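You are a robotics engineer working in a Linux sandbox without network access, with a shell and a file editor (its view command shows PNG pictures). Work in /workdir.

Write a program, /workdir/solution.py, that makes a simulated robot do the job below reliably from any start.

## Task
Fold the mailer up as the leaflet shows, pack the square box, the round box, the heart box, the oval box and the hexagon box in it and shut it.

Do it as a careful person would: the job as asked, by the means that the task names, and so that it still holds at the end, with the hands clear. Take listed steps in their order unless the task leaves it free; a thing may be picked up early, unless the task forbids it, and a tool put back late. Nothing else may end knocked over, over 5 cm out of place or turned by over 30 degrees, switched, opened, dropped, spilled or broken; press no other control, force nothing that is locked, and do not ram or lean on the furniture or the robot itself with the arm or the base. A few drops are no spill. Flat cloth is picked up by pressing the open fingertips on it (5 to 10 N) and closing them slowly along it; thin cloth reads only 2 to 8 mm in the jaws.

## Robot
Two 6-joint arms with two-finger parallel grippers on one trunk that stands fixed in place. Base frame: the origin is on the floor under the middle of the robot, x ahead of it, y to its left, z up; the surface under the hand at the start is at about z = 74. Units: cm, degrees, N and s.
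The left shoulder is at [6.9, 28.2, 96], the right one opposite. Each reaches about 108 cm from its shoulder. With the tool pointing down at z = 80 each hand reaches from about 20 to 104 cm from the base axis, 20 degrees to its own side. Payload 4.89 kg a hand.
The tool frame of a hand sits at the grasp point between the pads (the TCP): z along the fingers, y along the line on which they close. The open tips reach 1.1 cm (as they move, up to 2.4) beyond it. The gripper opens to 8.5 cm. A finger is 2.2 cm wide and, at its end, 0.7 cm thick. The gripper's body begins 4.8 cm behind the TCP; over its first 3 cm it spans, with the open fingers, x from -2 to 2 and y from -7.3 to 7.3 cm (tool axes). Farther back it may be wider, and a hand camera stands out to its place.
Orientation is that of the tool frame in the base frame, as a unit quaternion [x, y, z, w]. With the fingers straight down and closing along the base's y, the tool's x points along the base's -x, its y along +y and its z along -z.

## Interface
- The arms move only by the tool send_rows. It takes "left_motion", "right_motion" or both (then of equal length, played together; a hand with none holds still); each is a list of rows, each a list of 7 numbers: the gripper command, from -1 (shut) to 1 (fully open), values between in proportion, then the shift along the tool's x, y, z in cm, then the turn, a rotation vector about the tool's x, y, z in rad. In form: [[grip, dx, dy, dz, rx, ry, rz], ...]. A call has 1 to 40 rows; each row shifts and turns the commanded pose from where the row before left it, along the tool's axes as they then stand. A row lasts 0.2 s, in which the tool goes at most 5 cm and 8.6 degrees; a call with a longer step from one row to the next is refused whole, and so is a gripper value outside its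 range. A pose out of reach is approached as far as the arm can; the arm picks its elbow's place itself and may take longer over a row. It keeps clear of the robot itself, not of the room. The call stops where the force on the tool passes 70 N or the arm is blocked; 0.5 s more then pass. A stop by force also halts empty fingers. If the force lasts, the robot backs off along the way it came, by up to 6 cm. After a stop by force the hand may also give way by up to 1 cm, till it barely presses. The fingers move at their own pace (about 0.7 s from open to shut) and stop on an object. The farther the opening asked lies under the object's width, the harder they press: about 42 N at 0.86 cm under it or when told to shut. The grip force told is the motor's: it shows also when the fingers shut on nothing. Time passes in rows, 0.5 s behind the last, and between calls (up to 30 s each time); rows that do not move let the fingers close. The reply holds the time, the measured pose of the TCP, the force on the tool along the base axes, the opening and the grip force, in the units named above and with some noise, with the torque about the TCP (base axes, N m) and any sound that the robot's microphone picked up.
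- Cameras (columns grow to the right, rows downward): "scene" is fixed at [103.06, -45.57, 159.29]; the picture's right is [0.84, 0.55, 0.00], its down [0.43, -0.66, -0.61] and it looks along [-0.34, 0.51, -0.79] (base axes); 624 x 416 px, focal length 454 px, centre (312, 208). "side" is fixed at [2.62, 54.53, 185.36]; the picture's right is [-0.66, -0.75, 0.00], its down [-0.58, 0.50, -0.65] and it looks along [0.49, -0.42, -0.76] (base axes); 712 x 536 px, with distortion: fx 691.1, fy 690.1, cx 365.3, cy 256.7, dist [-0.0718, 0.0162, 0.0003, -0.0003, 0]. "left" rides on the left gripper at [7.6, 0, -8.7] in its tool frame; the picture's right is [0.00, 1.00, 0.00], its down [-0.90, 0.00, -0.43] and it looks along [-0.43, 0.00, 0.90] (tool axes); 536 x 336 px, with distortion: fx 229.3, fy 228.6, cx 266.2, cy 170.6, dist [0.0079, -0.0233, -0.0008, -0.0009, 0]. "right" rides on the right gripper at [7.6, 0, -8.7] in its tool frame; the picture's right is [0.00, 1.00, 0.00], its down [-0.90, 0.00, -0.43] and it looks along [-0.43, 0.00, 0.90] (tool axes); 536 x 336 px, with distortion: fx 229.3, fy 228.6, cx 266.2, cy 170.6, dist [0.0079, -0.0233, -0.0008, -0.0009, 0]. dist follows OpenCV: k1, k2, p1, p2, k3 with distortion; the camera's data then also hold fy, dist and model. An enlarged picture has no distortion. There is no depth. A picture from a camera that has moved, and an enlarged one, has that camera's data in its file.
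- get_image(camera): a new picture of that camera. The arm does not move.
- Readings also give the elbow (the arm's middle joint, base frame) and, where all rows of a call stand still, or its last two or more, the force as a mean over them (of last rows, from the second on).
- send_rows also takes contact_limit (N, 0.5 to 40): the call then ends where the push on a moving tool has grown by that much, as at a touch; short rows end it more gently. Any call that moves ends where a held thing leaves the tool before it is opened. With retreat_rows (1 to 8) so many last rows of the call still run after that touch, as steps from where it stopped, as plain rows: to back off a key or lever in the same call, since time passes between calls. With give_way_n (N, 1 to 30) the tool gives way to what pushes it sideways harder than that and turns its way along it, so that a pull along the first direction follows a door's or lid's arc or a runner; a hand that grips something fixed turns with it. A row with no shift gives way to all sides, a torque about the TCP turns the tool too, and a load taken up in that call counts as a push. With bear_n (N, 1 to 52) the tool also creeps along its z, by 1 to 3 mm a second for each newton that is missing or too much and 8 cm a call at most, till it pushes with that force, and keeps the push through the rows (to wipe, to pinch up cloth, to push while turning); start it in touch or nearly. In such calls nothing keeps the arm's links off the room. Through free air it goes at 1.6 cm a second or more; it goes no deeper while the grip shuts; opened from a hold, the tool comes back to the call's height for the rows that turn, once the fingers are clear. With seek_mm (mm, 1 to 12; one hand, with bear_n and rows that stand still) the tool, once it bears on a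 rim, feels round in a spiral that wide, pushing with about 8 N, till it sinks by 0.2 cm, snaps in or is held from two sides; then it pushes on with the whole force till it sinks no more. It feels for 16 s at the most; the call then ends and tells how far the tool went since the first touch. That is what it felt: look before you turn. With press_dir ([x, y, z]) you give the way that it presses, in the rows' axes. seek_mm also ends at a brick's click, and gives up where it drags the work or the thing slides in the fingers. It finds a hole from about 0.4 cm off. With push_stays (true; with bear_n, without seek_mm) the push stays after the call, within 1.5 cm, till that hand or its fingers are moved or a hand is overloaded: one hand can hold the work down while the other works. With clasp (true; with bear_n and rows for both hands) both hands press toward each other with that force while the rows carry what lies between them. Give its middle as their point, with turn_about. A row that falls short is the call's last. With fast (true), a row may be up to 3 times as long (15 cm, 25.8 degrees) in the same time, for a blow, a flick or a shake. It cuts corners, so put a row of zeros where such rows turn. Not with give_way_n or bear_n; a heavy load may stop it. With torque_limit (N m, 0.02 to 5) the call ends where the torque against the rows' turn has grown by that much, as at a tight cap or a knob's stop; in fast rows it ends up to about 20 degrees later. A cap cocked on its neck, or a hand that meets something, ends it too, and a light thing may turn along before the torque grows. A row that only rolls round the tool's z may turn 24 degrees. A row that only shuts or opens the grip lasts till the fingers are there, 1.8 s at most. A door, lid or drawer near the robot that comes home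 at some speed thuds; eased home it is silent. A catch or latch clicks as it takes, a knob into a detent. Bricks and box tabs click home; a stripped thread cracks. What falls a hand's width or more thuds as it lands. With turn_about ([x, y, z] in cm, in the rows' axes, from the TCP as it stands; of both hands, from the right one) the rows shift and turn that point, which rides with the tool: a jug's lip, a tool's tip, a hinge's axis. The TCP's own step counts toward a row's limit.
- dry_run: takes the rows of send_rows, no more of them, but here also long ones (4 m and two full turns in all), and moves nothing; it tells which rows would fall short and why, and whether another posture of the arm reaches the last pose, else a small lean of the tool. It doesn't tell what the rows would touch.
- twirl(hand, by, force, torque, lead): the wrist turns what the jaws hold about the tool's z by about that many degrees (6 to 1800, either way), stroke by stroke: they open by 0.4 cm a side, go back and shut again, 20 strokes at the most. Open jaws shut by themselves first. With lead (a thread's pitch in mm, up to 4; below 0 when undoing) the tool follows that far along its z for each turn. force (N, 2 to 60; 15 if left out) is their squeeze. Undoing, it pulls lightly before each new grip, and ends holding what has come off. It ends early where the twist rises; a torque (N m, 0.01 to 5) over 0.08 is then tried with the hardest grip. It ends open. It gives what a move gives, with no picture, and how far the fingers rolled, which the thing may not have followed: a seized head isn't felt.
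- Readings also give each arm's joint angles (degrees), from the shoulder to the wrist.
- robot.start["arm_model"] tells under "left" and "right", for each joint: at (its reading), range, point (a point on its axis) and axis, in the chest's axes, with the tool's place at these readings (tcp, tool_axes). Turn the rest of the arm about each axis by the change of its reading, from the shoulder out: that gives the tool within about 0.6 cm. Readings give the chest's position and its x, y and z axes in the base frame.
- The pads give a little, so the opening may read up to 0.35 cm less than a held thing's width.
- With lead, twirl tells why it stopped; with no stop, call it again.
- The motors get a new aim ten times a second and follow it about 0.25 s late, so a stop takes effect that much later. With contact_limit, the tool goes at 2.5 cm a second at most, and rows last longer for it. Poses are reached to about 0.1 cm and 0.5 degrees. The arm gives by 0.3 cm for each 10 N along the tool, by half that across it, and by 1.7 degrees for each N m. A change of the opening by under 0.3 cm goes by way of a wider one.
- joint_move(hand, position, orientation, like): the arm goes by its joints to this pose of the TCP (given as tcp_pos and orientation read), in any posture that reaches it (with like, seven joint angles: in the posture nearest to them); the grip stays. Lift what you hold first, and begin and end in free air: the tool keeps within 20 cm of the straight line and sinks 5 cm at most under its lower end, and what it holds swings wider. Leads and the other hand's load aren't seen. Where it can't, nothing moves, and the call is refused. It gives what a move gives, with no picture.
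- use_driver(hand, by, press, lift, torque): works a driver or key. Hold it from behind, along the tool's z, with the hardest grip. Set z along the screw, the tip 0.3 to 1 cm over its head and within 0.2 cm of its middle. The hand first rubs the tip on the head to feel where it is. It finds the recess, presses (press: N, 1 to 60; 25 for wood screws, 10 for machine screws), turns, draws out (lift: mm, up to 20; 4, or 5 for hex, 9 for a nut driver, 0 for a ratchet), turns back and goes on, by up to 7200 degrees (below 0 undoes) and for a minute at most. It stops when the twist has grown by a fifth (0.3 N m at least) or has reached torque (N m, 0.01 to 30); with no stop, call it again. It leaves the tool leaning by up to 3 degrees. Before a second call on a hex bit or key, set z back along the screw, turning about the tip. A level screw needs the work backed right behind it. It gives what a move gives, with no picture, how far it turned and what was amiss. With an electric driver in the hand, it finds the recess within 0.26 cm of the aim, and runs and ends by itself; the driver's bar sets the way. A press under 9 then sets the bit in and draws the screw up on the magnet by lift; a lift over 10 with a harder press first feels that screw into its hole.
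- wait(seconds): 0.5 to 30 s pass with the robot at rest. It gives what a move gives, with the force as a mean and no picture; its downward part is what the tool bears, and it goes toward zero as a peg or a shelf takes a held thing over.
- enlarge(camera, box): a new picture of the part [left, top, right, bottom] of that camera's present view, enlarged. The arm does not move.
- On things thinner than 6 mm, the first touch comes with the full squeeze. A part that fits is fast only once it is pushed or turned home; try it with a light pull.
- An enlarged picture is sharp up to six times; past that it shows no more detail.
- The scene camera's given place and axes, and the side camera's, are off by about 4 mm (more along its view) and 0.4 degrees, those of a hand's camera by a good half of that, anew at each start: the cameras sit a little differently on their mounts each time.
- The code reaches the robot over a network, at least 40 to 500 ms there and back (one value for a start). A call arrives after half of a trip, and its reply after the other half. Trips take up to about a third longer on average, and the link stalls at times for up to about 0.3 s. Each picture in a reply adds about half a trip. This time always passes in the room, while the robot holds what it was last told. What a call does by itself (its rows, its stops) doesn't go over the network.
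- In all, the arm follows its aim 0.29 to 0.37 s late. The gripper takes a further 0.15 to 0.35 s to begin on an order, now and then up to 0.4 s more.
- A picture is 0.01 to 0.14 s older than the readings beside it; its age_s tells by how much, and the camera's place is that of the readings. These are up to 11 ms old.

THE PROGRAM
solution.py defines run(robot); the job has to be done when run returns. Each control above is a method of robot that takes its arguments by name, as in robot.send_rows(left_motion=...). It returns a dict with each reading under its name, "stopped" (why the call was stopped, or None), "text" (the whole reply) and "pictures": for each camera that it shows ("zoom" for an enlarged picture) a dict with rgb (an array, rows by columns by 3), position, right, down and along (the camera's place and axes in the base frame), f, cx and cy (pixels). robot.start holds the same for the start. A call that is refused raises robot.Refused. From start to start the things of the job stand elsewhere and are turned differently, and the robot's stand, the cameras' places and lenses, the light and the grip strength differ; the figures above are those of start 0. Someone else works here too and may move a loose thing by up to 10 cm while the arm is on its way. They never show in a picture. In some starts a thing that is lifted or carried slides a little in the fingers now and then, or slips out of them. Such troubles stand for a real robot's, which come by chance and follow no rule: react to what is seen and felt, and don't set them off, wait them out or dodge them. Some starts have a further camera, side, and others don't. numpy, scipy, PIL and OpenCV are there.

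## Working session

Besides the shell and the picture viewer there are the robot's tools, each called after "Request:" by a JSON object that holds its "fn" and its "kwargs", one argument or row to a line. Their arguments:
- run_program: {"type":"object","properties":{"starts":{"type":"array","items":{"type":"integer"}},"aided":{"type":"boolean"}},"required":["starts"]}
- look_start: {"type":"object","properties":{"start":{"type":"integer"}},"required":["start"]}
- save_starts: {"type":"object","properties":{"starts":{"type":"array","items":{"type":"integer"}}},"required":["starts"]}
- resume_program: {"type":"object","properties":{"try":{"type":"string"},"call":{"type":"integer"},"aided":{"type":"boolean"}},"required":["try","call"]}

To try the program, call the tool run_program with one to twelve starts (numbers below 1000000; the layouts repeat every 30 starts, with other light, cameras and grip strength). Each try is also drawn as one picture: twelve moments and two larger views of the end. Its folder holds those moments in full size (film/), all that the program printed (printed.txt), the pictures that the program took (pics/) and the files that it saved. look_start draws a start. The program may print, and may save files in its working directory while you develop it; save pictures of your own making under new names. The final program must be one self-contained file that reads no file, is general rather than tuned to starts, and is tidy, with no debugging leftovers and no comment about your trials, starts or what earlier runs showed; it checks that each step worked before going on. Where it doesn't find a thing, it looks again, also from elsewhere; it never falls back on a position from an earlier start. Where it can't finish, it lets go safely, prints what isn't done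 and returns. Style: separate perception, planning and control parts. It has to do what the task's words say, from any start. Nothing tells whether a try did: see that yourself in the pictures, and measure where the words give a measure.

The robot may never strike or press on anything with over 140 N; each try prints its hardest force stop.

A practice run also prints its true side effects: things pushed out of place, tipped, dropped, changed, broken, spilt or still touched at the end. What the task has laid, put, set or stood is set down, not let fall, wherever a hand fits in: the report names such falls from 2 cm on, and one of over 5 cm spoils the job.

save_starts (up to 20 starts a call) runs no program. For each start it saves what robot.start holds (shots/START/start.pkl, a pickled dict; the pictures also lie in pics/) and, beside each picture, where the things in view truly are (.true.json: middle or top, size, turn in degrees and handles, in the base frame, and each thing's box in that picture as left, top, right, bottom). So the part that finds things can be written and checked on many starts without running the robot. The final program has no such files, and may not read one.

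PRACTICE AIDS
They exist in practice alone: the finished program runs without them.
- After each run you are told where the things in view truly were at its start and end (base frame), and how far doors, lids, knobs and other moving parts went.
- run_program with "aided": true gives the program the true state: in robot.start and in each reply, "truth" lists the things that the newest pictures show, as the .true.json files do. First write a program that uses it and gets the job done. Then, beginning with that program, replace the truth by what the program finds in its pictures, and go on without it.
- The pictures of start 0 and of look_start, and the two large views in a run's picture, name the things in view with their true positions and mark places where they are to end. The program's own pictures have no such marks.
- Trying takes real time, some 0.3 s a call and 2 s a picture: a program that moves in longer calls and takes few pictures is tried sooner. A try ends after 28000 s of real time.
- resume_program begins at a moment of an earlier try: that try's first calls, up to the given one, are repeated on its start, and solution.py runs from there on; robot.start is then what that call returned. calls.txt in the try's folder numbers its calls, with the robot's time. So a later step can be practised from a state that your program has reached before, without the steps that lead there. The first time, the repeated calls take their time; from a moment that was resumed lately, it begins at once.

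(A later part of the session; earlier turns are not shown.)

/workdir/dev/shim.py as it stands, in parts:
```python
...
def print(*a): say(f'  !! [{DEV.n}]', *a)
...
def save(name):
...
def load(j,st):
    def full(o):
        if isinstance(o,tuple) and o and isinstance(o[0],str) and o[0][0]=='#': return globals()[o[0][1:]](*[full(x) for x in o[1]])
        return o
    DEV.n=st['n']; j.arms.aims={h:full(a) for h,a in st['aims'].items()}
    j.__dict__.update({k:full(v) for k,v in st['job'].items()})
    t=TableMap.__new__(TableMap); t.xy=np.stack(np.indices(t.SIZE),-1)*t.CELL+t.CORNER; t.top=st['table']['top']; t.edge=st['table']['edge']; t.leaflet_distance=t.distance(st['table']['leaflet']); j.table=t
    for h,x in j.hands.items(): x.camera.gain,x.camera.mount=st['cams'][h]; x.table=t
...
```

```bash
cd /workdir; sed -n 318,482p src/e_job.py
```

```text
        hand.move(astride(-7.7, 2.3, 0, 3.4))
        hand.jaws(2.5)
        hand.move(astride(-7.35, 1.2, 15, 2.5, TOWARD_ROBOT), step=0.4, swing=3, rest=2)
        hand.move(astride(-7.35, 1.1, 15, 1.6, TOWARD_ROBOT))
        hand.jaws(SHUT)
        for z in (1.2, 1.6, 2.0):       # tabs that dig into the floor come free as the pinch rises
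            hand.move(astride(-7.35, z, 15, 0.95, TOWARD_ROBOT), step=0.2, rest=5)
            if 0.6 < hand.pose.opening < 1.15:
                return
        raise Hitch('the front wall is not rolled over')

    def lock_front_wall(self):
        """Press on the rolled wall and ease the pinch, so that the tabs click home."""
        pincher, presser = self.front_hand, self.lid_hand
        on_top = partial(self.tool(Y, 20).at, opening=SHUT, contact=TIP * Z)
        presser.travel(on_top((6, -6.7, 6)), rest=2)
        for force, opening in ((42, 0.7), (55, 1.1)):
            for _ in range(4):
                if presser.force[2] < force - 4 and presser.aim.place[2] > TABLE + 3.6:
                    presser.move(raised(presser.aim, (presser.force[2] - force) / 24), step=0.5, rest=2)
            pincher.move(Pose(opening=opening), rest=3)
            if self.arms.clicks >= 2:
                break
        presser.move(on_top((6, -6.7, 6)), on_top((6, -3, 10)), step=1.5)
        pincher.jaws(5)
        pincher.move(raised(pincher.aim, 9))

    def fold_front(self):
        if self.angles.get('front wall', 0) < 20 and self.angles.get('inner wall', 0) < 10:
            self.crease_inner_wall()
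            self.lid_hand.press(self.tool(Y, 25), (0, 3.5), 30)
        else:
            self.clamp(self.lid_hand, (0, 3.5), 30)
        if self.angles['front wall'] < 80:
            self.straighten_sides()
        if self.angles['front wall'] < 20:
            self.arms.clicks = 0
            self.raise_front_wall()
        self.roll_front_wall()
        self.lock_front_wall()
        self.angles.update({name: 90 for name in SIDES + [end + ' front ear' for end in ENDS]})
        self.inspect(['front wall'])
        if self.arms.clicks < 2 or self.angles['front wall'] < 80:
            raise Hitch('the tabs have not clicked home')

    def fold_tuck(self):
        """Fold the wings and the flap.  The flap is left a little short: its spring holds the lid shut."""
        hand = self.lid_hand
        self.clamp(self.front_hand, (0, 14), 40, lean=30)
        for name, outward in zip(WINGS, (-X, X)):
            if self.angles.get(name, 0) < 87:
                hinge = LID_X * outward + 17.5 * Y
                if self.angles.get(name, 0) < 15:
                    pry(hand, self.tool(TOWARD_ROBOT, 8, Y, lead=-outward), hinge, outward, TUCK, 14, 45)
                else:
                    hand.travel(self.tool(TOWARD_ROBOT, lead=-outward).at(hinge + 4 * outward + 0.5 * Z, SHUT))
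                fold(hand, self.tool(TOWARD_ROBOT, 30, Y, lead=-outward), hinge + 2 * Y, outward, TUCK, 170, 8)
                self.angles[name] = 95
        if self.angles.get('flap', 0) < 15:
            pry(hand, self.tool(Y, 2, lead=-Y), FLAP_Y * Y, Y, TUCK, 17, 48)
            fold(hand, self.tool(Y, 3, lead=-Y), FLAP_Y * Y, Y, TUCK, 138, 4)
            self.angles['flap'] = 82
        self.inspect(WINGS + ['flap'])
        if min(self.angles[name] for name in WINGS + ['flap']) < 60:
            raise Hitch('the wings and the flap do not stand')

    # ---- packing ------------------------------------------------------------

    def obstacles(self, name):
        others = {other: box for other, box in self.boxes.items() if other != name}
        return Obstacles(self.table, self.frame, self.angles, others)

    def search_box(self, name):
        self.boxes.pop(name, None)
        for views in self.overviews():
            self.note_boxes(views, 0.45)
            if name in self.boxes:
                self.withdraw()
                return
        raise Failure(f'the {name} is not to be seen')

    def plan_move(self, name, keep_clear=None):
        """A grasp, the pose at which to let go and whether that is in the mailer.

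        A box that cannot go straight into its cell is parked first, as is one that is only in the way.
        """
        box, obstacles = self.boxes[name], self.obstacles(name)
        if keep_clear is None:
            for grasp in ranked_grasps(name, box, obstacles, (0, -10, 10, -20, 20)):
                goal = cell_pose(grasp, name, self.frame, obstacles)
                if goal is not None:
                    return grasp, goal, True
            keep_clear = self.table.paint(panel_polygons(self.frame, self.angles))
        others = {other: box for other, box in self.boxes.items() if other != name}
        skews = (0, -20, 20, -40, 40) if BOXES[name].period > 1 else (0,)
        for leans, skews in (((0, -12, 12, -24, 24), (0,)), ((-50, -42, -30, 0, 30, 42, 50), skews)):
            for grasp in ranked_grasps(name, box, obstacles, leans, skews)[:12]:
                goal = parking_pose(grasp, self.table, keep_clear, others, obstacles)
                if goal is not None:
                    return grasp, goal, False
        raise Failure(f'no grasp of the {name} is within reach')

    def approach(self, name, keep_clear):
        """Hover over a box until it is seen just where the grasp expects it; returns the plan."""
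        if name not in self.boxes:
            self.search_box(name)
        for _ in range(4):
            expected = self.boxes[name]
            hand = self.hover(self.plan_move(name, keep_clear)[0], OPEN)
            score, box = find_box(hand.look(), name, self.table)
            if score > 0.7 and np.linalg.norm(box[:2] - expected[:2]) < 2:
                self.boxes[name] = box
                return self.plan_move(name, keep_clear)
            if score < 0.7:
                score, box = find_box(self.view_from(hand, (*expected[:2], TABLE + 24)), name, self.table)
            if score > 0.5:
                self.boxes[name] = box
            else:
                self.search_box(name)
        raise Hitch(f'the {name} is not seen clearly')

    def hover(self, grasp, opening):
        hand = self.hands[grasp.hand]
        self.clear_way(hand)
        pose = Pose(grasp.pose.place - 7 * grasp.pose.axes[:, 2], grasp.pose.axes, opening)
        hand.travel(pose, height=9 if np.linalg.norm(pose.place - hand.aim.place) > 3 else 0, rest=1)
        return hand

    def clear_way(self, hand):
        other, = (other for other in self.hands.values() if other is not hand)
        if np.linalg.norm(other.aim.place - self.rest_pose(other).place) > 1:
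            self.withdraw(other)

    def move_box(self, name, keep_clear=None):
        """Take a box to its cell, or else to a free spot; True if it went to its cell."""
        grasp, goal, packing = self.approach(name, keep_clear)
        hand = self.hover(grasp, grasp.pose.opening)
        hand.move(grasp.pose._replace(place=grasp.pose.place - 4 * grasp.pose.axes[:, 2]))
        hand.lower(grasp.pose)
        hand.jaws(SHUT)
        if not grasp.width - 0.8 < hand.pose.opening < grasp.width + 1.3:
            raise Hitch(f'the {name} is not in the jaws')
        self.arms.carrying = grasp
        self.carry(hand, raised(goal, 5.4))
        if packing and mismatch(hand.look(), self.frame, self.angles) > 0.03:
            self.carry(hand, within_reach(hand.name, Pose(self.frame.world((0, 0, 17)), goal.axes)))
            goal = self.fit([hand.look()]) and cell_pose(grasp, name, self.frame, self.obstacles(name))
            if not goal:
                raise Hitch('the mailer has moved')
            self.carry(hand, raised(goal, 5.4))
        self.set_down(hand, goal)
        shift = goal.axes @ grasp.pose.axes.T
        place = goal.place + shift @ (Frame(*grasp.box).origin - grasp.pose.place)
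        self.boxes[name] = vec(*place[:2], grasp.box[2] + heading(shift[:, 0]))
        return packing

    def carry(self, hand, goal):
        start = raised(hand.aim, max(0, goal.place[2] - hand.aim.place[2]))
        hand.move(start, step=1.5)
        hand.move(*route(hand.name, start, goal._replace(opening=SHUT), 0, self.table), step=3, rest=1)
        if hand.pose.opening < 2:
            raise Hitch('the box has slipped out of the fingers')

    def set_down(self, hand, goal):
        hand.move(raised(goal, -0.4)._replace(opening=None), step=0.3, touch=4)
```

```bash
cd /workdir; ls runs/052_start13 runs/052_start13/film; cat dev/x2.py dev/e7.py; for s in 0 13 5 3; do echo == $s; sed -n '/==== 11/,$p' runs/052_start$s/log.txt | cut -c1-200 | head -40; done
```

```text
runs/052_start13:
calls.txt
ck_0.pkl
ck_1.pkl
ck_10.pkl
ck_11.pkl
ck_2.pkl
ck_3.pkl
ck_4.pkl
ck_5.pkl
ck_6.pkl
ck_7.pkl
ck_8.pkl
ck_9.pkl
dev.pkl
film
film.png
log.txt
pics
printed.txt
solution.py

runs/052_start13/film:
00_0s.png
01_43s.png
02_71s.png
03_109s.png
04_159s.png
05_206s.png
06_295s.png
07_372s.png
08_515s.png
09_717s.png
10_796s.png
11_892s.png
EXP=1
_ci=Job.crease_inner_wall
def ci(s): DEV.watch=['fw','wt','iw']; _ci(s)
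Job.crease_inner_wall=ci
def s_drag(A):
    A.locate(); L,F=A.LID,A.FRONT
    A.watch=['side','ear']
    for k in range(3):
        A.drag(A.c+(V(68.1,-9,74)-A.c)*1.2,0)
        A.go(**{F:[A.at((0,-12,20),A.ori((0,-1),(0,-1),20),g=1)]},say=0); A.locate(F)
        if abs(A.c[0]-68.1)<.5: break
def s_sides(A):
    L,F=A.LID,A.FRONT
    A.hold(L,(0,5.5),1,force=40)
    for sx in(-1,1):
        A.lift(F,(sx*9.15,2),(sx,0),4.1,A.ori((-1,0),(0,-1),8),pre=13,top=42)
        A.fold(F,(sx*9.15,0),(sx,0),4.1,A.ori((-1,0),(0,-1),30),160,hold=8)
def s_ears(A):
    L,F=A.LID,A.FRONT
    for sx in(-1,1): A.ear(F,sx,-1,A.ori((0,-1),(0,-1),15))
    A.mv(L,[A.up(L),A.at((0,16,12),A.ori((0,1)))],say=0)
    A.hold(F,(0,-3),-1,force=20)
    for sx in(-1,1): A.ear(L,sx,1,A.ori((0,1),(0,1),15))
    A.mv(F,[A.up(F),A.at((0,-14,16),A.ori((0,-1),(0,-1),20),g=1)],say=0); A.pic(F); A.angles()
def s_front(A):
    L,F=A.LID,A.FRONT
    A.locate(F); A.watch=['wall','front ear','side']
    h=F; pt=V(-HW,0,TIP); O=lambda d:A.ori((0,-1),(0,-1),d)
    A.mv(F,[A.at((0,-18,12),O(0),g=-1)],say=0)
    A.hold(L,(0,-8.3),1,deg=35,force=40)
    A.lift(F,(0,-11.6),(0,-1),4.3,O(2),pre=15,top=48)
    q=lambda r,z,d:A.at((0,-11.6-r,z),O(d),pt)
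    A.mv(h,[q(4.2,.15,3),q(3.8,.3,8),q(3.0,.9,20),q(2.0,1.8,25),q(.7,2.9,25)]+[(None,)]*10,step=.5)
    A.mv(h,[q(2.2,2.2,20),q(5,2,0),q(5,9,0)],step=1.5)
    A.hold(L,(0,3.5),1,force=30)
    R=A.ori((-1,0),(0,-1),30)
    for sx in(-1,1):
        q=lambda x,z:A.at((sx*x,-1,z),R,A.low(R,V(-sx,0,0)))
        A.mv(h,[A.up(h),q(11,9),q(11,2.8)],say=0); A.mv(h,[q(9.0,2.8)]+[(None,)]*4,step=.5); A.mv(h,[q(11,2.8),q(11,9)])
    A.mv(h,[A.at((0,-16.6,9),O(0),pt),A.at((0,-16.6,1),O(0),pt)],say=0)
    H,n=V(0,-7.15,0),V(0,-1,0); Ln=8.75; e=lambda r,z,d=0: A.at(H+n*r+Z*z,O(d),pt)
    P=lambda c,r,d:e(r*cosd(c),r*sind(c),d)
    A.mv(h,[e(7.2,1.1,25),P(20,7.0,25)]+[(None,)]*2,step=.5)
    A.mv(h,[P(35,6.9,25)]+[(None,)]*2,step=.5)
    A.mv(h,[P(45,6.9,25),P(60,6.9,25)]+[(None,)]*2,step=.7)
    A.mv(h,[P(75,6.9,25),P(89,7.0,25)]+[(None,)]*2,step=.7)
    arc=lambda a,r=3.1:e(-r*sind(a)+.15*cosd(a),4.25+r*cosd(a)+.15*sind(a),25-a/6)
    A.mv(h,[arc(a) for a in(15,30,45)]+[(None,)]*2,step=.8)
    A.mv(h,[arc(a) for a in(60,70)]+[(None,)]*15,step=.8)
    A.mv(h,[arc(30),P(75,7.3,25),P(55,9,25),P(50,14,25)],step=1.5)
    A.zoom('scene',A.W(0,-7,3),12); A.angles()
PX=-4.5
def s_over(A):
    h=A.FRONT
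    def O(y,z,t,w):
        R=A.ori((-1,0),(0,-1),t); sg=np.sign((A.M.T@R)[1,1])
        return A.at((PX,y,z),R,V(0,-sg*w/2,tipz(w)),w/4.25-1)
    S=[(None,)]*2
    A.mv(h,[O(-16,9,45,3.2),O(-14,4.2,45,3.2)]+S)
    for y,z,t,w in((-10,4.2,45,3.2),(-7.5,3.7,45,3.2),(-7.4,3.4,30,3.2),(-7.35,3,15,3.2),(-7.35,2.3,0,3.2)):
        A.mv(h,[O(y,z,t,w)]+S,step=.6,turn=4)
    A.mv(h,[O(-7.7,2.3,0,3.2)],say=0);A.mv(h,[(None,None,2.5/4.25-1)])
    A.mv(h,[O(-7.35,1.2,0,2.5)]+S,step=.4)
    A.mv(h,[O(-7.35,1.1,0,1.6)[:2]],say=0); A.mv(h,[(None,None,-1)]); print(A.last[h+'_gripper_force'])
    A.mv(h,[O(-7.35,1.1,0,.95)[:2]+(-1,)]+S)
def s_click(A):
    h,L=A.FRONT,A.LID;S=[(None,)]*2; A.strict=False
    R=A.ori((0,1),(0,1),25); q=lambda z:A.at((6,-6.6,z),R,A.low(R))
    A.mv(L,[A.up(L,9),q(9)]+S)
    A.mv(L,[q(5.5)]+S)
    for z in(3.0,2.5,2.0):
        A.mv(L,[q(z)]+S,step=.5)
        if A.F(L)[2]>42: break
    A.mv(h,[(None,None,.7/4.25-1)]+S)
    A.mv(h,[(None,None,2.2/4.25-1)]+S)
    A.mv(h,[A.up(h,12)]);A.mv(L,[A.up(L,12)])
    A.zoom('scene',A.W(0,-7,3),12); A.angles()
def s_wings(A):
    L,F=A.LID,A.FRONT; A.strict=True
    A.mv(F,[A.at((0,-14,16),A.ori((0,-1),(0,-1),20),g=-1)],say=0)
    A.mv(L,[A.at((0,22,22),A.ori((0,1),(0,1),10),g=1)],say=0); A.locate(L); A.watch=['wing','flap','back wall','lid']
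    A.hold(F,(0,14),-1,deg=20,force=40)
    for sx in(-1,1):
        A.lift(L,(sx*8.7,17.5),(sx,0),3.3,A.ori((-1,0),(0,1),8),pre=13,top=45)
        A.fold(L,(sx*8.7,19.5),(sx,0),3.3,A.ori((-1,0),(0,1),30),170,hold=8)
def s_flap(A):
    L,F=A.LID,A.FRONT
    A.lift(L,(0,24.58),(0,1),3.3,A.ori((0,1),(0,1),2),pre=16,top=48)
    A.fold(L,(0,24.58),(0,1),3.3,A.ori((0,1),(0,1),3),138,hold=4)
    A.mv(F,[A.up(F),A.at((0,-14,16),A.ori((0,-1),(0,-1),20),g=-1)],say=0)
    A.mv(L,[A.at((0,22,22),A.ori((0,1),(0,1),10),g=1)],say=0); A.pic(L); A.angles()
    A.zoom('scene',A.W(0,8,3),22)
def s_back(A):
    L,F=A.LID,A.FRONT; S=[(None,)]*2
    A.mv(F,[A.at((0,-14,16),A.ori((0,-1),(0,-1),20),g=-1)],say=0); A.locate(L); A.watch=['left lid wing','flap','back wall','lid']
    A.hold(F,(2.5,3.5),-1,deg=30,force=40,lx=.6)
    def O(t,o=-5): return A.M@rot(X,-t)@rot(Y,-o)@A.M.T@A.ori((0,-1))
    pt=V(0,0,TIP-1.0); e=lambda y,z,t,g=None:A.at((-8.5,y,z),O(t),pt,g)
    A.mv(L,[A.at((-8.5,20,16),A.ori((-1,0)),g=2.5/4.25-1),e(18,10,43),e(14.9,2.4,43)],say=0)
    A.mv(L,[(None,None,-1)])
    def P(b,slope):
        q=V(7.15,.15)+4.12*V(cosd(b),sind(b))+3.63*V(cosd(slope),sind(slope))+2.25*V(-sind(slope),cosd(slope))
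        return e(*q,43-slope)
    for b in(30,60,80,96): A.mv(L,[P(b-d,(b-d)*.62) for d in(14,7,0)]+S,step=.7)
    A.mv(L,[(None,)]*35)
    A.mv(L,[P(b,58) for b in(80,65,50)]+S,step=1)
    A.strict=False; A.mv(L,[(None,None,2.5/4.25-1)]); A.still(L,3); A.sync(L)
    A.mv(F,[A.up(F),A.at((4,-16,16),A.ori((0,-1),(0,-1),20),g=-1)],say=0)
    A.mv(L,[(A.p[L]+A.M@V(0,-2.5,4),),(A.p[L]+A.M@V(-6,0,14),)])
    A.zoom('scene',A.W(0,8,5),18); A.angles()
def s_unflap(A):
    L,F=A.LID,A.FRONT; S=[(None,)]*2
    A.mv(F,[A.at((0,-14,16),A.ori((0,-1),(0,-1),20),g=-1)],say=0); A.locate(L); A.watch=['flap']
    A.hold(F,(0,14),-1,deg=20,force=30)
    R=A.ori((0,1),(0,1),0); q=lambda y,z:A.at((0,y,z),R,V(HW,0,TIP),-1)
    A.mv(L,[q(22.8,9),q(22.8,1.8)],say=0)
    A.mv(L,[q(24.58+2.2*cosd(a),.3+2.2*sind(a)) for a in(110,90,80,70)]+S*8,step=.5)
    A.mv(L,[q(24,2.2),q(23.5,9)]+S,step=1.5)
    A.mv(F,[A.up(F),A.at((0,-14,16),A.ori((0,-1),(0,-1),20),g=-1)],say=0)
    A.mv(L,[A.at((0,22,22),A.ori((0,1),(0,1),10),g=1)],say=0); A.pic(L); A.angles()
def s_close(A):
    L,F=A.LID,A.FRONT; S=[(None,)]*2; A.locate(F); A.watch=['wing','flap','back wall','lid','back ear','inner']
    A.still(L,3,say=0); A.sync(L)
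    RF=A.ori((0,-1),(0,-1),12); f=lambda y,z:A.at((0,y,z),RF,V(-HW,0,TIP),-1)
    A.mv(F,[f(-6.3,12),f(-6.3,5.4)],say=0); A.mv(F,[f(-6.3,4.1)]+S,step=.5)
    def O(y,z,t):
        R=A.ori((0,1),(0,1),t+10)
        return A.at((0,y,z),R,V(-HW,0,TIP),-1)
    r=9.5
    P=lambda a,t=25,r=r:O(7.15+(4.12+r)*cosd(a)+.15*sind(a),.15+(4.12+r)*sind(a)-.15*cosd(a),t)
    Q=lambda a,t,d=.15:O(7.15+r*cosd(a)+d*sind(a),4.27+r*sind(a)-d*cosd(a),t)
    A.mv(L,[A.at((-14,18,26),A.ori((-1,0)),g=-1),O(27,22,25),P(25,25,13)]+S,say=0)
    A.mv(L,[P(36,25,12.5),P(50,25,11.5),P(65),P(78),P(90)]+[Q(a,25) for a in range(98,151,8)]+S,step=1)
    for a in(156,161,165,169): A.mv(L,[Q(a,25)]+S,step=.7)
    A.zoom('scene',A.W(0,-3,5),12)
    A.mv(F,[f(-6.3,4.9),f(-7.5,5),f(-14,10)],step=1.5)
    for a in(173,177,180): A.mv(L,[Q(a,25)]+S,step=.7)
    A.mv(L,[Q(180,25,-.2)]+S,step=.7)
    A.zoom('scene',A.W(0,0,3),14); A.angles()
    A.mv(L,[(None,)]*20)
    A.mv(L,[Q(175,25)]+S,step=.5)
    A.mv(L,[Q(165,25)]+S,step=.5)
    A.mv(L,[O(12,22,25)]+S,step=1)
    A.zoom('scene',A.W(0,0,3),14); A.angles()
    A.mv(L,[(None,)]*40,say=0)
    A.zoom('scene',A.W(0,0,3),14); A.angles()
def run(robot):
    A=Job(robot); A.setup()
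    stages(A,[('drag',s_drag),('sides',s_sides),('ears',s_ears),('front',s_front),('over',s_over),('click',s_click),('wings',s_wings),('flap',s_flap),('back',s_back),('close',s_close)])
LOUD=['close']
== 0
==== 11 shut the lid (call 316)
   FIT [317] q=0.60 [69.6  -8.6  -0.67] d=[ 0.13 -0.4  -1.53] {} | fw=89 iw=96 lf=78 lfe=90 llw=94 ls=89 rfe=90 rs=88 wt=83 dM=[-0.2  0.2] 0.7
   FIT [317] q=0.69 [69.54 -8.56 -0.  ] d=[-0.06  0.04  0.67] {'back wall': 52} | fw=89 iw=96 lf=78 lfe=90 llw=94 ls=89 rfe=90 rs=88 wt=83 dM=[-0.14  0.16] 0.0
[318] 774 r6 p=[ 0.05 -7.72  7.62] e=[ 0.05  0.15 -0.09] F=[-0.5 -0.  -0.3] o=0.0
[319] 775 r2 p=[ 0.06 -7.75  7.63] e=[ 0.06  0.12 -0.08] F=[-0.2  0.1 -0.3] o=0.0
[320] 776 r2 p=[-0.02 -7.82  7.73] e=[-0.02  0.05  0.02] F=[-0.7 -0.6  0.4] o=0.0
[321] 778 r5 p=[-0.02 -7.84  6.64] e=[-0.02  0.03  0.43] F=[-2.3  0.1  8.6] o=0.0
[322] 781 l14 p=[-0.12 29.14 23.42] e=[-0.12 -0.14  0.09] F=[ 0.1  0.  -0.9] o=0.0
[323] 783 l6 p=[-0.19 25.    8.7 ] e=[-0.19 -0.01  0.12] F=[-0.3  0.3 -0.1] o=0.0
[324] 792 l37 p=[-0.2   1.57 11.1 ] e=[-0.2  -0.06  0.07] F=[1.2 0.  1.3] o=0.0
[325] 793 l5 p=[-0.2   0.8   9.79] e=[-0.2  -0.01  0.19] F=[0.2 2.7 3.1] o=0.0
[326] 795 l4 p=[-0.26  0.51  9.01] e=[-0.26  0.02  0.18] F=[0.7 2.3 2.9] o=0.0
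[327] 796 l3 p=[-0.26  0.42  8.83] e=[-0.26  0.13  0.63] F=[-1.7  3.5 11.2] o=0.0
[328] 798 l3 p=[-0.25  0.4   8.81] e=[-0.25  0.27  1.25] F=[-6.5  9.7 22.6] o=0.0
[329] 800 r8 p=[ -0.03 -15.61  12.1 ] e=[-0.03 -0.04 -0.01] F=[ 0.5 -0.4 -0.7] o=0.0
[330] 802 l9 p=[-0.16  0.27  8.67] e=[-0.16  0.34  3.27] F=[-14.1  13.5  62.2] o=0.0
[332] 807 l12 p=[-0.27  0.46  9.28] e=[-0.27  0.17  1.08] F=[-0.6 -0.3 -0.7] o=0.0 stops so far: 1, the hardest at 70 N
[333] 810 l11 p=[-0.01 14.5  24.48] e=[-0.01  0.22  1.15] F=[ 0.7  0.6 -0.2] o=0.0 stops so far: 1, the hardest at 70 N
11 shut the lid: call 333 t=810 fw=89 iw=86 l=92 lf=87 lfe=90 llw=94 rfe=90 rlw=97 wt=92 dM=[ 0.26 -0.04] 0.0
[334] 814 l17 p=[-7.31 50.88 27.11] e=[0.23 0.32 1.11] F=[ 0.3 -0.8  0.1] o=8.5 stops so far: 1, the hardest at 70 N
[334] 814 r17 p=[ -7.51 -33.36  26.03] e=[0.03 0.08 0.03] F=[ 0.2 -0.2 -0.6] o=8.53 stops so far: 1, the hardest at 70 N
cpu 33 t 814.2
== 13
==== 11 shut the lid (call 345)
   FIT [346] q=0.64 [73.15  9.33  0.63] d=[-0.17  0.37  0.17] {} | fw=89 iw=92 lf=79 lfe=90 ls=89 rfe=90 rlw=94 rs=89 wt=87 dM=[-0.05 -0.13] 0.4
   FIT [346] q=0.63 [73.15  9.33  0.62] d=[-0.01  0.01 -0.01] {'back wall': 44} | fw=89 iw=92 lf=79 lfe=90 ls=89 rfe=90 rlw=94 rs=89 wt=87 dM=[-0.05 -0.13] 0.4
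[347] 822 l6 p=[ 0.06 -7.93  7.76] e=[ 0.06 -0.06  0.05] F=[-0.21  0.9   0.5 ] o=0.0
[348] 823 l2 p=[ 0.05 -7.95  7.79] e=[ 0.05 -0.08  0.08] F=[ 0.6  -0.19 -0.2 ] o=0.0
[349] 824 l2 p=[-0.03 -7.81  7.65] e=[-0.03  0.07 -0.06] F=[-0.   0.4  0.2] o=0.0
[350] 826 l5 p=[-0.08 -7.91  6.6 ] e=[-0.08 -0.03  0.39] F=[-0.28 -1.7  10.2 ] o=0.0
[351] 829 r14 p=[ 0.11 29.17 23.19] e=[ 0.11 -0.1  -0.14] F=[0.19 0.6  0.5 ] o=0.0
[352] 831 r6 p=[ 0.02 24.7   8.73] e=[ 0.02 -0.3   0.15] F=[-0.01  0.7   0.4 ] o=0.0
[353] 839 r37 p=[-0.08  1.62 11.08] e=[-0.08 -0.01  0.05] F=[0.8  0.41 2.7 ] o=0.0
[354] 841 r5 p=[0.03 0.81 9.74] e=[0.03 0.   0.14] F=[0.17 3.2  3.1 ] o=0.0
[355] 843 r4 p=[-0.06  0.4   8.82] e=[-0.06 -0.08 -0.01] F=[-0.61  0.89  1.1 ] o=0.0
[356] 844 r3 p=[-0.07  0.38  8.77] e=[-0.07  0.1   0.57] F=[0.76 4.01 9.7 ] o=0.0
[357] 845 r3 p=[-0.07  0.35  8.74] e=[-0.07  0.23  1.18] F=[-6.61 10.23 22.5 ] o=0.0
[358] 848 l8 p=[ -0.18 -15.41  12.09] e=[-0.18  0.16 -0.02] F=[0.3 0.3 0. ] o=0.0
[359] 851 r9 p=[0.03 0.21 8.63] e=[0.03 0.28 3.23] F=[-15.44  13.13  61.2 ] o=0.0
[361] 885 r12 p=[0.11 0.26 8.66] e=[ 0.11 -0.03  0.46] F=[ 3.79  1.04 10.2 ] o=0.0
[362] 888 r11 p=[ 0.24 14.12 23.27] e=[ 0.24 -0.15 -0.06] F=[ 0.8   0.01 -0.5 ] o=0.0
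11 shut the lid: call 362 t=888 fw=89 iw=84 l=47 lf=80 lfe=90 llw=101 rfe=90 rlw=94 wt=95 dM=[0.15 0.37] 1.4
[363] 892 l17 p=[-10.96 -32.84  25.7 ] e=[-0.17 -0.05 -0.3 ] F=[-0.1  0.1 -0.1] o=8.54
[363] 892 r17 p=[-11.78  51.17  26.45] e=[-0.08 -0.04  0.45] F=[-0.19 -0.7  -0.1 ] o=8.48
cpu 38 t 892.2
== 5
==== 11 shut the lid (call 315)
   FIT [316] q=0.60 [68.63 -9.63  0.83] d=[ 0.15 -0.55  0.5 ] {} | fw=89 iw=96 lf=76 lfe=90 llw=92 ls=88 rfe=90 rs=88 wt=83 dM=[-0.03  0.03] 0.2
   FIT [316] q=0.63 [68.63 -9.63  0.91] d=[-0.   -0.01  0.08] {'back wall': 44} | fw=89 iw=96 lf=76 lfe=90 llw=92 ls=88 rfe=90 rs=88 wt=83 dM=[-0.03  0.03] 0.1
[317] 782 r6 p=[-0.17 -7.79  7.87] e=[-0.17  0.09  0.16] F=[-0.29  0.4  -0.4 ] o=0.01
[318] 783 r2 p=[-0.18 -7.76  7.86] e=[-0.18  0.12  0.15] F=[0.4  0.09 0.7 ] o=0.01
[319] 784 r2 p=[ 0.1  -7.89  7.56] e=[ 0.1  -0.02 -0.15] F=[ 0.29 -0.9   0.2 ] o=0.01
[320] 786 r5 p=[ 0.19 -7.92  6.62] e=[ 0.19 -0.05  0.41] F=[-4.1   0.07 13.3 ] o=0.01
[321] 790 l14 p=[ 0.24 29.36 23.31] e=[ 0.24  0.09 -0.02] F=[ 0.39 -0.51  1.  ] o=0.02
[322] 792 l6 p=[-0.02 25.12  8.48] e=[-0.02  0.11 -0.1 ] F=[0.4  0.19 1.1 ] o=0.02
[323] 800 l37 p=[-0.03  1.6  11.1 ] e=[-0.03 -0.03  0.07] F=[0.12 1.3  0.8 ] o=0.02
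[324] 802 l5 p=[-0.03  0.86  9.95] e=[-0.03  0.06  0.35] F=[-1.13  4.62  5.2 ] o=0.02
[325] 803 l4 p=[-0.07  0.45  8.97] e=[-0.07 -0.03  0.14] F=[0.54 2.49 3.4 ] o=0.02
[326] 805 l3 p=[-0.06  0.38  8.77] e=[-0.06  0.1   0.57] F=[-1.78  7.23 11.4 ] o=0.02
[327] 806 l3 p=[-0.06  0.35  8.75] e=[-0.06  0.23  1.19] F=[-4.98 13.58 24.4 ] o=0.02
[328] 810 r8 p=[  0.21 -15.77  11.93] e=[ 0.21 -0.2  -0.18] F=[ 0.3 -0.3 -0.5] o=0.01
[329] 812 l9 p=[0.02 0.15 8.61] e=[0.02 0.23 3.21] F=[-12.17  14.5   64.2 ] o=0.02
[331] 817 l12 p=[-0.11  0.39  9.31] e=[-0.11  0.11  1.11] F=[ 0.91  0.49 -0.9 ] o=0.02 stops so far: 1, the hardest at 70 N
[332] 820 l11 p=[ 0.05 14.3  24.3 ] e=[0.05 0.03 0.97] F=[-0.39  0.91 -0.1 ] o=0.02 stops so far: 1, the hardest at 70 N
11 shut the lid: call 332 t=820 fw=89 iw=86 l=94 lf=86 lfe=90 llw=92 rfe=90 rlw=99 wt=94 dM=[ 0.37 -0.47] 0.1
[333] 824 l17 p=[-5.42 51.96 27.05] e=[0.38 0.22 1.05] F=[-0.2  0.1 -0.8] o=8.53 stops so far: 1, the hardest at 70 N
[333] 824 r17 p=[ -6.88 -32.38  25.75] e=[ 0.26 -0.12 -0.25] F=[0.4  0.09 0.3 ] o=8.52 stops so far: 1, the hardest at 70 N
cpu 34 t 824.0
== 3
==== 11 shut the lid (call 329)
   FIT [330] q=0.49 [74.24 -8.53 -1.75] d=[-0.19 -0.15 -1.69] {} | fw=89 iw=85 lf=81 lfe=90 llw=95 ls=90 rfe=90 rs=90 wt=94 dM=[-0.14  0.13] 0.8
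   FIT [330] q=0.53 [74.3  -8.54 -2.34] d=[ 0.06 -0.01 -0.59] {'back wall': 36} | fw=89 iw=85 lf=81 lfe=90 llw=95 ls=90 rfe=90 rs=90 wt=94 dM=[-0.2   0.14] 1.3
[331] 876 r6 p=[ 0.06 -7.73  7.68] e=[ 0.06  0.14 -0.03] F=[0.09 0.3  0.9 ] o=0.0
[332] 877 r2 p=[ 0.05 -7.73  7.7 ] e=[ 0.05  0.14 -0.01] F=[-0.01  0.2  -1.8 ] o=0.0
[333] 878 r2 p=[ 0.01 -7.9   7.69] e=[ 0.01 -0.03 -0.02] F=[-0.29 -0.31 -0.1 ] o=0.0
[334] 880 r5 p=[ 0.02 -7.9   6.59] e=[ 0.02 -0.03  0.38] F=[-3.59 -0.25  8.9 ] o=0.0
[335] 884 l16 p=[ 0.3  29.16 23.3 ] e=[ 0.3  -0.11 -0.03] F=[ 0.13 -0.8   0.3 ] o=0.0
[336] 887 l6 p=[-0.21 25.06  8.41] e=[-0.21  0.05 -0.17] F=[ 0.2   0.01 -0.6 ] o=0.0
[337] 895 l37 p=[-0.21  1.79 10.79] e=[-0.21  0.16 -0.24] F=[ 0.22 -0.49  1.7 ] o=0.0
[338] 897 l5 p=[-0.14  0.97  9.33] e=[-0.14  0.16 -0.27] F=[1.75 1.37 3.1 ] o=0.0
[339] 899 l4 p=[-0.11  0.68  8.68] e=[-0.11  0.19 -0.15] F=[-0.89  4.57  3.8 ] o=0.0
[340] 900 l3 p=[-0.12  0.67  8.65] e=[-0.12  0.38  0.45] F=[-1.94  8.33 15.4 ] o=0.0
[341] 902 l3 p=[-0.12  0.65  8.63] e=[-0.12  0.52  1.07] F=[-4.75 10.91 27.6 ] o=0.0
[342] 905 r8 p=[ -0.09 -15.58  11.93] e=[-0.09 -0.01 -0.18] F=[-0.38 -0.42  0.1 ] o=0.0
[343] 908 l9 p=[-0.07  0.57  8.55] e=[-0.07  0.65  3.15] F=[-11.9   14.43  65.9 ] o=0.0
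[345] 913 l12 p=[-0.14  0.71  9.26] e=[-0.14  0.42  1.06] F=[ 0.21 -0.19  0.5 ] o=0.0 stops so far: 1, the hardest at 70 N
[346] 916 l11 p=[ 0.19 14.48 24.59] e=[0.19 0.21 1.26] F=[ 0.61 -0.28  0.  ] o=0.0 stops so far: 1, the hardest at 70 N
  !! [346] shut the lid: the left hand fell short of its aim
[347] 919 r3 p=[ -0.02 -15.6   12.88] e=[-0.02 -0.03 -0.12] F=[-0.4  -0.02  0.1 ] o=0.0 stops so far: 1, the hardest at 70 N
[348] 920 l3 p=[ 0.18 14.47 24.55] e=[-0.01 -0.01 -0.04] F=[ 0.48  0.42 -0.2 ] o=0.0 stops so far: 1, the hardest at 70 N
[349] 923 l9 p=[ 0.15 20.96 21.42] e=[ 0.15 -0.04  0.03] F=[-0.22  0.59  0.2 ] o=8.53 stops so far: 1, the hardest at 70 N
[349] 923 r9 p=[-0.04 -5.08 21.52] e=[-0.04 -0.08  0.13] F=[0.19 0.31 0.  ] o=8.49 stops so far: 1, the hardest at 70 N
   FIT [350, 351] q=0.42 [74.33 -8.93 -2.59] d=[ 0.04 -0.38 -0.25] {} | fw=89 iw=85 l=87 lf=90 lfe=90 llw=95 rfe=90 rlw=99 wt=94 dM=[-0.03  0.13] 0.6
   FIT [350, 351] q=0.97 [74.32 -8.86 -1.66] d=[-0.01  0.07  0.93] {'back wall': 85, 'lid': 87} | fw=89 iw=85 l=87 lf=90 lfe=90 llw=95 rfe=90 rlw=99 wt=94 dM=[-0.02  0.06] -0.3
   FIT [352] q=0.95 [74.34 -8.86 -2.03] d=[ 0.02 -0.   -0.37] {} | fw=89 iw=85 l=87 lf=90 lfe=90 llw=95 rfe=90 rlw=99 wt=94 dM=[-0.04  0.06] 0.0
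   FIT [352] q=0.95 [74.36 -8.86 -1.81] d=[ 0.02 -0.    0.22] {'back wall': 85} | fw=89 iw=85 l=87 lf=90 lfe=90 llw=95 rfe=90 rlw=99 wt=94 dM=[-0.06  0.06] -0.2
[353] 932 r6 p=[ 0.05 -7.98  7.96] e=[ 0.05 -0.11  0.25] F=[1.   0.03 0.4 ] o=0.0 stops so far: 1, the hardest at 70 N
[354] 933 r2 p=[ 0.04 -7.98  7.96] e=[ 0.04 -0.11  0.25] F=[ 0.68  0.62 -0.7 ] o=0.0 stops so far: 1, the hardest at 70 N
[355] 934 r2 p=[-0.03 -7.78  7.63] e=[-0.03  0.09 -0.08] F=[ 0.51 -0.28  0.8 ] o=0.0 stops so far: 1, the hardest at 70 N
[356] 936 r5 p=[-0.04 -7.77  6.6 ] e=[-0.04  0.1   0.39] F=[-2.13 -2.17 12.6 ] o=0.0 stops so far: 1, the hardest at 70 N
[357] 939 l8 p=[ 0.14 29.3  23.47] e=[0.14 0.03 0.14] F=[0.  0.  0.1] o=0.0 stops so far: 1, the hardest at 70 N
[358] 941 l6 p=[ 0.01 24.88  8.48] e=[ 0.01 -0.13 -0.1 ] F=[ 0.01 -0.3   0.7 ] o=0.0 stops so far: 1, the hardest at 70 N
[359] 950 l37 p=[ 0.12  1.6  11.23] e=[ 0.12 -0.03  0.2 ] F=[0.79 0.23 0.2 ] o=0.0 stops so far: 1, the hardest at 70 N
[360] 952 l5 p=[0.12 0.69 9.78] e=[ 0.12 -0.12  0.18] F=[0.52 2.62 1.8 ] o=0.0 stops so far: 1, the hardest at 70 N
[361] 953 l4 p=[0.09 0.42 9.07] e=[ 0.09 -0.07  0.24] F=[-0.12  0.7   1.5 ] o=0.0 stops so far: 1, the hardest at 70 N
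[362] 955 l3 p=[0.14 0.22 8.41] e=[ 0.14 -0.07  0.21] F=[-0.79 -0.33  1.2 ] o=0.0 stops so far: 1, the hardest at 70 N
[363] 957 l3 p=[0.09 0.1  7.72] e=[ 0.09 -0.03  0.16] F=[ 0.  -0.1  1.1] o=0.0 stops so far: 1, the hardest at 70 N
[364] 959 r8 p=[ -0.12 -15.43  11.93] e=[-0.12  0.14 -0.18] F=[-0.1 -0.1 -0.6] o=0.0 stops so far: 1, the hardest at 70 N
[365] 962 l9 p=[ 0.09 -0.11  6.52] e=[ 0.09 -0.04  1.12] F=[-3.95  1.48 18.6 ] o=0.0 stops so far: 1, the hardest at 70 N
```

```bash
cd /workdir; grep -n -i "crack" runs/052_start5/*.txt | cut -c1-300; sed -n '/==== 9/,/==== 10/p' runs/052_start5/log.txt | cut -c1-170; tail -5 runs/052_start5/calls.txt | cut -c1-200; python3 - <<'E'
import json,glob,collections
d=collections.defaultdict(set)
for f in glob.glob('shots/*/pics/*scene.true.json'):
    j=json.load(open(f)); j=j if isinstance(j,list) else j.get('things',j)
    for t in j:
        if t['name'].endswith('box'): d[t['name']].add(tuple(t['size']))
print(dict(d))
E
grep -h "o=[34]\.[0-9]*" runs/052_start*/log.txt | grep " [lr]1 " | awk '{print $NF}' | sort | uniq -c | head -50 | tr '\n' ' '
```

```text
runs/052_start5/log.txt:345:[287] 698 r1 p=[  8.6  -22.75   3.36] e=[ 0.05 -0.05  0.06] F=[ 0.3  0.1 -0.4] o=3.94 heard: crack
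runs/052_start5/printed.txt:10:  [287] heard: crack
==== 9 pack the hexagon box (call 280)
[281] 687 l17 p=[-6.08 51.57 26.24] e=[-0.16  0.1   0.24] F=[ 0.31  1.   -0.2 ] o=8.54
[282] 690 r9 p=[  8.52 -22.68  10.34] e=[0.06 0.08 0.04] F=[0.51 0.49 0.2 ] o=8.52
   BOX 283 hexagon box 0.87 [ 77.59 -31.94  -8.6 ] [-0.01  0.06] 59 0
[284] 692 r5 p=[  8.58 -22.73  10.24] e=[ 0.03 -0.03 -0.06] F=[-0.57  1.71  0.8 ] o=6.53
[285] 693 r1 p=[  8.68 -22.63   7.26] e=[ 0.12  0.07 -0.04] F=[ 0.5  -0.21  0.  ] o=6.53
[286] 696 r8 p=[  8.61 -22.74   3.34] e=[ 0.06 -0.04  0.04] F=[-1.08  1.02 -0.5 ] o=6.53
[287] 698 r1 p=[  8.6  -22.75   3.36] e=[ 0.05 -0.05  0.06] F=[ 0.3  0.1 -0.4] o=3.94 heard: crack
[288] 700 r4 p=[  8.49 -22.79   9.07] e=[-0.06 -0.08  0.07] F=[-0.49  0.41 -0.7 ] o=3.94
[289] 704 r17 p=[-5.24  2.82  9.  ] e=[-0.04 -0.08 -0.  ] F=[0.11 1.   0.1 ] o=3.94
   MISMATCH 0.001
[291] 709 r20 p=[-5.2   2.85  3.65] e=[-0.   -0.05  0.45] F=[-0.91 -0.39  0.1 ] o=3.94 stopped in row 20 (right hand): the force on the tool changed by as much as was ask
[292] 710 r1 p=[-5.21  2.85  3.65] e=[-0.01  0.    0.  ] F=[-0.39  0.41 -0.4 ] o=4.84
[293] 712 r5 p=[-5.16  2.97 10.68] e=[0.04 0.12 0.03] F=[ 0.39 -0.71  0.2 ] o=4.84
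[294] 716 r15 p=[ 3.05  1.96 22.  ] e=[ 0.05 -0.04  0.  ] F=[-0.1  0.3  0.1] o=8.51
   FIT [295] q=0.74 [68.71 -9.3   0.89] d=[0.01 0.07 0.03] {} | bw=0 fw=89 iw=96 lbe=78 ls=89 rbe=79 rfe=90 rs=89 wt=83 dM=[-0.11 -0.1 ] 0.1
   BOX 295 hexagon box 0.85 [63.48 -6.66 31.55] [0.08 0.04] 1 0
9 pack the hexagon box: call 295 t=716 bw=0 fw=89 iw=96 lbe=78 ls=89 rbe=79 rfe=90 rs=89 wt=83 dM=[-0.11 -0.1 ] 0.1
==== 10 raise the back wall (call 295)
329 812.1 s send_rows
330 813.5 s wait
331 816.8 s send_rows
332 819.8 s send_rows
333 824.0 s send_rows
{'square box': {(4.2, 4.2, 3.0)}, 'round box': {(4.4, 4.4, 3.0)}, 'heart box': {(5.0, 4.6, 2.6)}, 'oval box': {(5.4, 3.6, 2.8)}, 'hexagon box': {(5.0, 4.3, 3.0)}}
      1 crack       1 o=3.43       1 o=3.46       1 o=3.49       4 o=3.51       2 o=3.54       1 o=3.71       2 o=4.01       1 o=4.03       2 o=4.11       1 o=4.15       1 o=4.19       1 o=4.2       1 o=4.21       2 o=4.24       2 o=4.26       1 o=4.27       5 o=4.28       2 o=4.29       2 o=4.32       1 o=4.37       1 o=4.38       1 o=4.4       1 o=4.42       1 o=4.45       1 o=4.68       1 o=4.84       1 o=4.9       1 o=4.92       2 o=4.96       1 one 
```

```bash
cd /workdir; cat ov.py; python3 ov.py 052_start3 330 350 351 352
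```

```text
from tb import *
from tb import _match_edges
def tangles(L,D=None):
    mir=L['frame'][1]; out={}
    for t in L['truth']:
        if 'now' in t:
            n=t['name'].replace('mailer ','').replace('lid wing','wing').replace('lid flap','flap'); n=n.replace('left','far' if mir else 'near').replace('right','near' if mir else 'far'); out[n]=t['now']
    return out
def tframe(L):
    t=[t for t in L['truth'] if t['name']=='mailer'][0]; return Frame(*t['centre'][:2],(t['yaw']+90)%180-90,L['frame'][1])
def draw(v,fr,a,k=2):
    im=cv2.undistort(v.rgb,np.array([[v.focal[0],0,v.centre[0]],[0,v.focal[1],v.centre[1]],[0,0,1]]),np.array(v.L['pic']['dist'])); im=cv2.resize(im[...,::-1],None,fx=k,fy=k,interpolation=cv2.INTER_CUBIC)
    ms,ex=_match_edges(v,fr,a,3); P=panel_poses(fr,a); hit=0
    for n,(ax,o) in P.items():
        cv2.polylines(im,[np.round((v.project(solid(PANELS[n].outline)@ax.T+o)+.5)*k-.5).astype(np.int32)],True,(255,128,0),1)
    for _,n,flat,nor,px in ms:
        g=((v.project(flat@P[n][0].T+P[n][1])-px)*nor).sum(1); hit+=(abs(g)<1.5).sum()
        for p,e in zip(px,g): cv2.circle(im,tuple(np.round((p+.5)*k-.5).astype(int)),2,(0,200,0) if abs(e)<1.5 else (0,0,255),-1)
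    cv2.putText(im,f'{v.n} {hit}/{ex.sum():.0f}',(5,25),0,.8,(0,255,255),2); return im
if __name__=='__main__':
    V={v.n:v for v in views(sys.argv[1])}; ims=[]
    for n in sys.argv[2:]:
        v=V[int(n)]; a={**v.L['angles'],**tangles(v.L)}; ims.append(draw(v,tframe(v.L),a,1.5))
    while len(ims)%2: ims.append(ims[0]*0)
    cv2.imwrite('pics/m.png',np.vstack([np.hstack(ims[i:i+2]) for i in range(0,len(ims),2)]))Traceback (most recent call last):
  File "/workdir/ov.py", line 21, in <module>
    V={v.n:v for v in views(sys.argv[1])}; ims=[]
                      ~~~~~^^^^^^^^^^^^^
  File "/workdir/tb.py", line 5, in views
    D=pickle.load(open(d+'/dev.pkl','rb')); out=[]
                  ~~~~^^^^^^^^^^^^^^^^^^^
FileNotFoundError: [Errno 2] No such file or directory: '052_start3/dev.pkl'
```

View /workdir/pics/m.png

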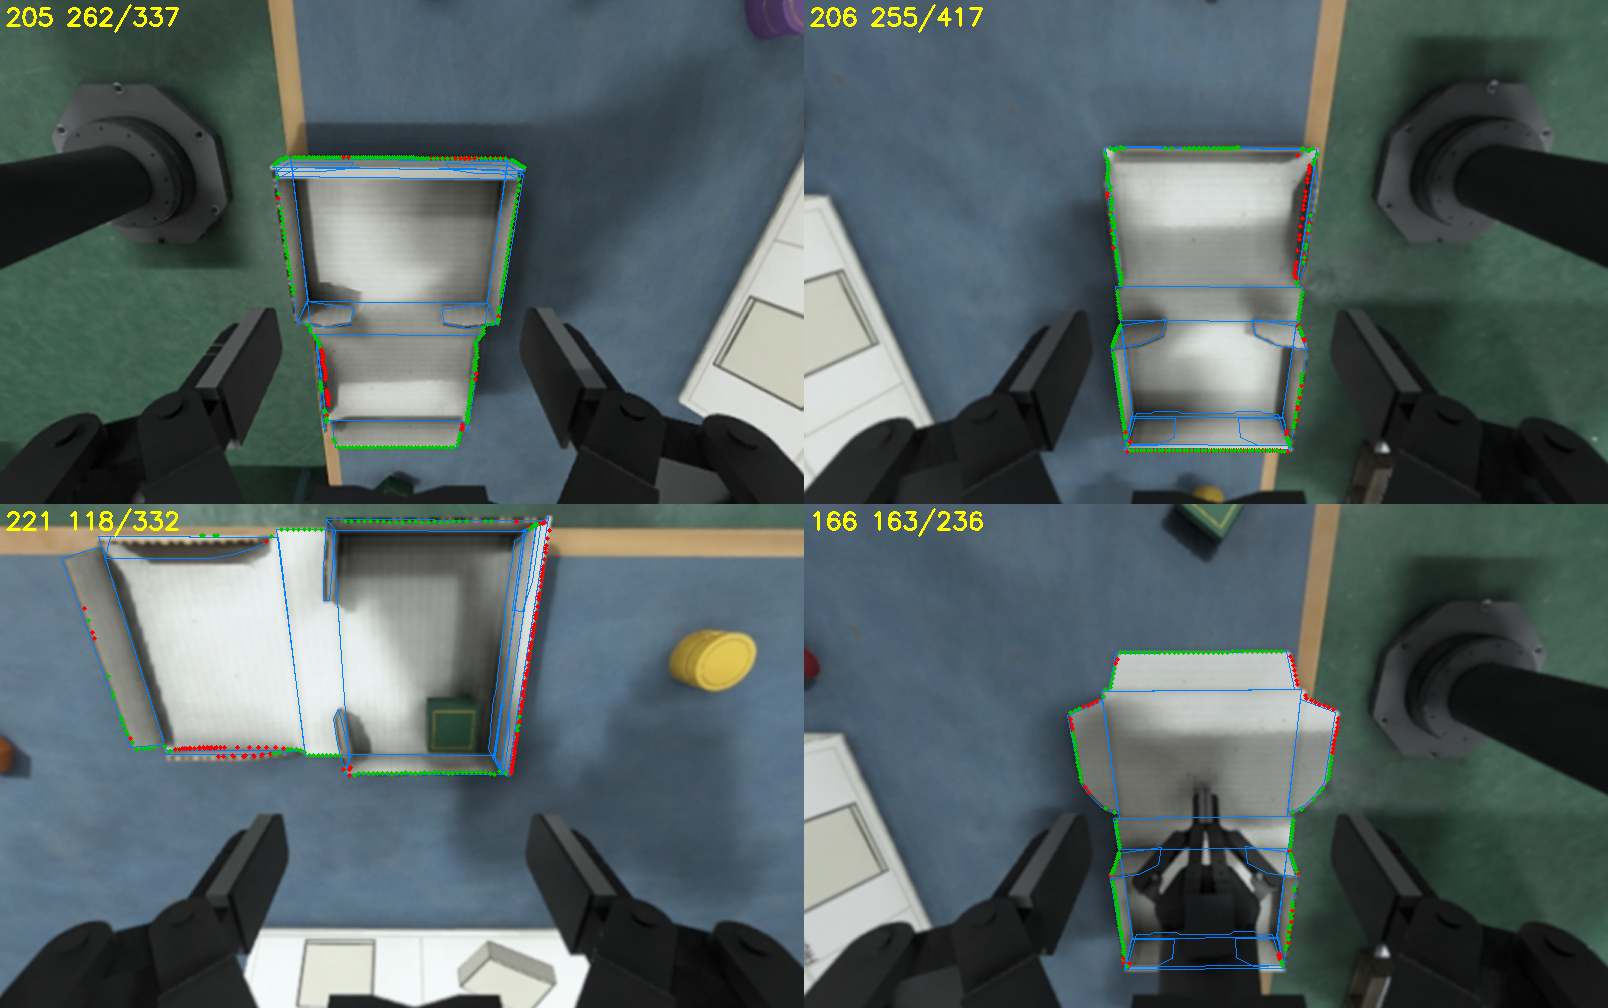

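```bash
cd /workdir; python3 ov.py runs/052_start3 330 350 351 352 && python3 -c "
from PIL import Image; im=Image.open('pics/m.png'); im.resize((im.width*3//4,im.height*3//4)).save('pics/m2.png')"
```

```text
(no output)
```

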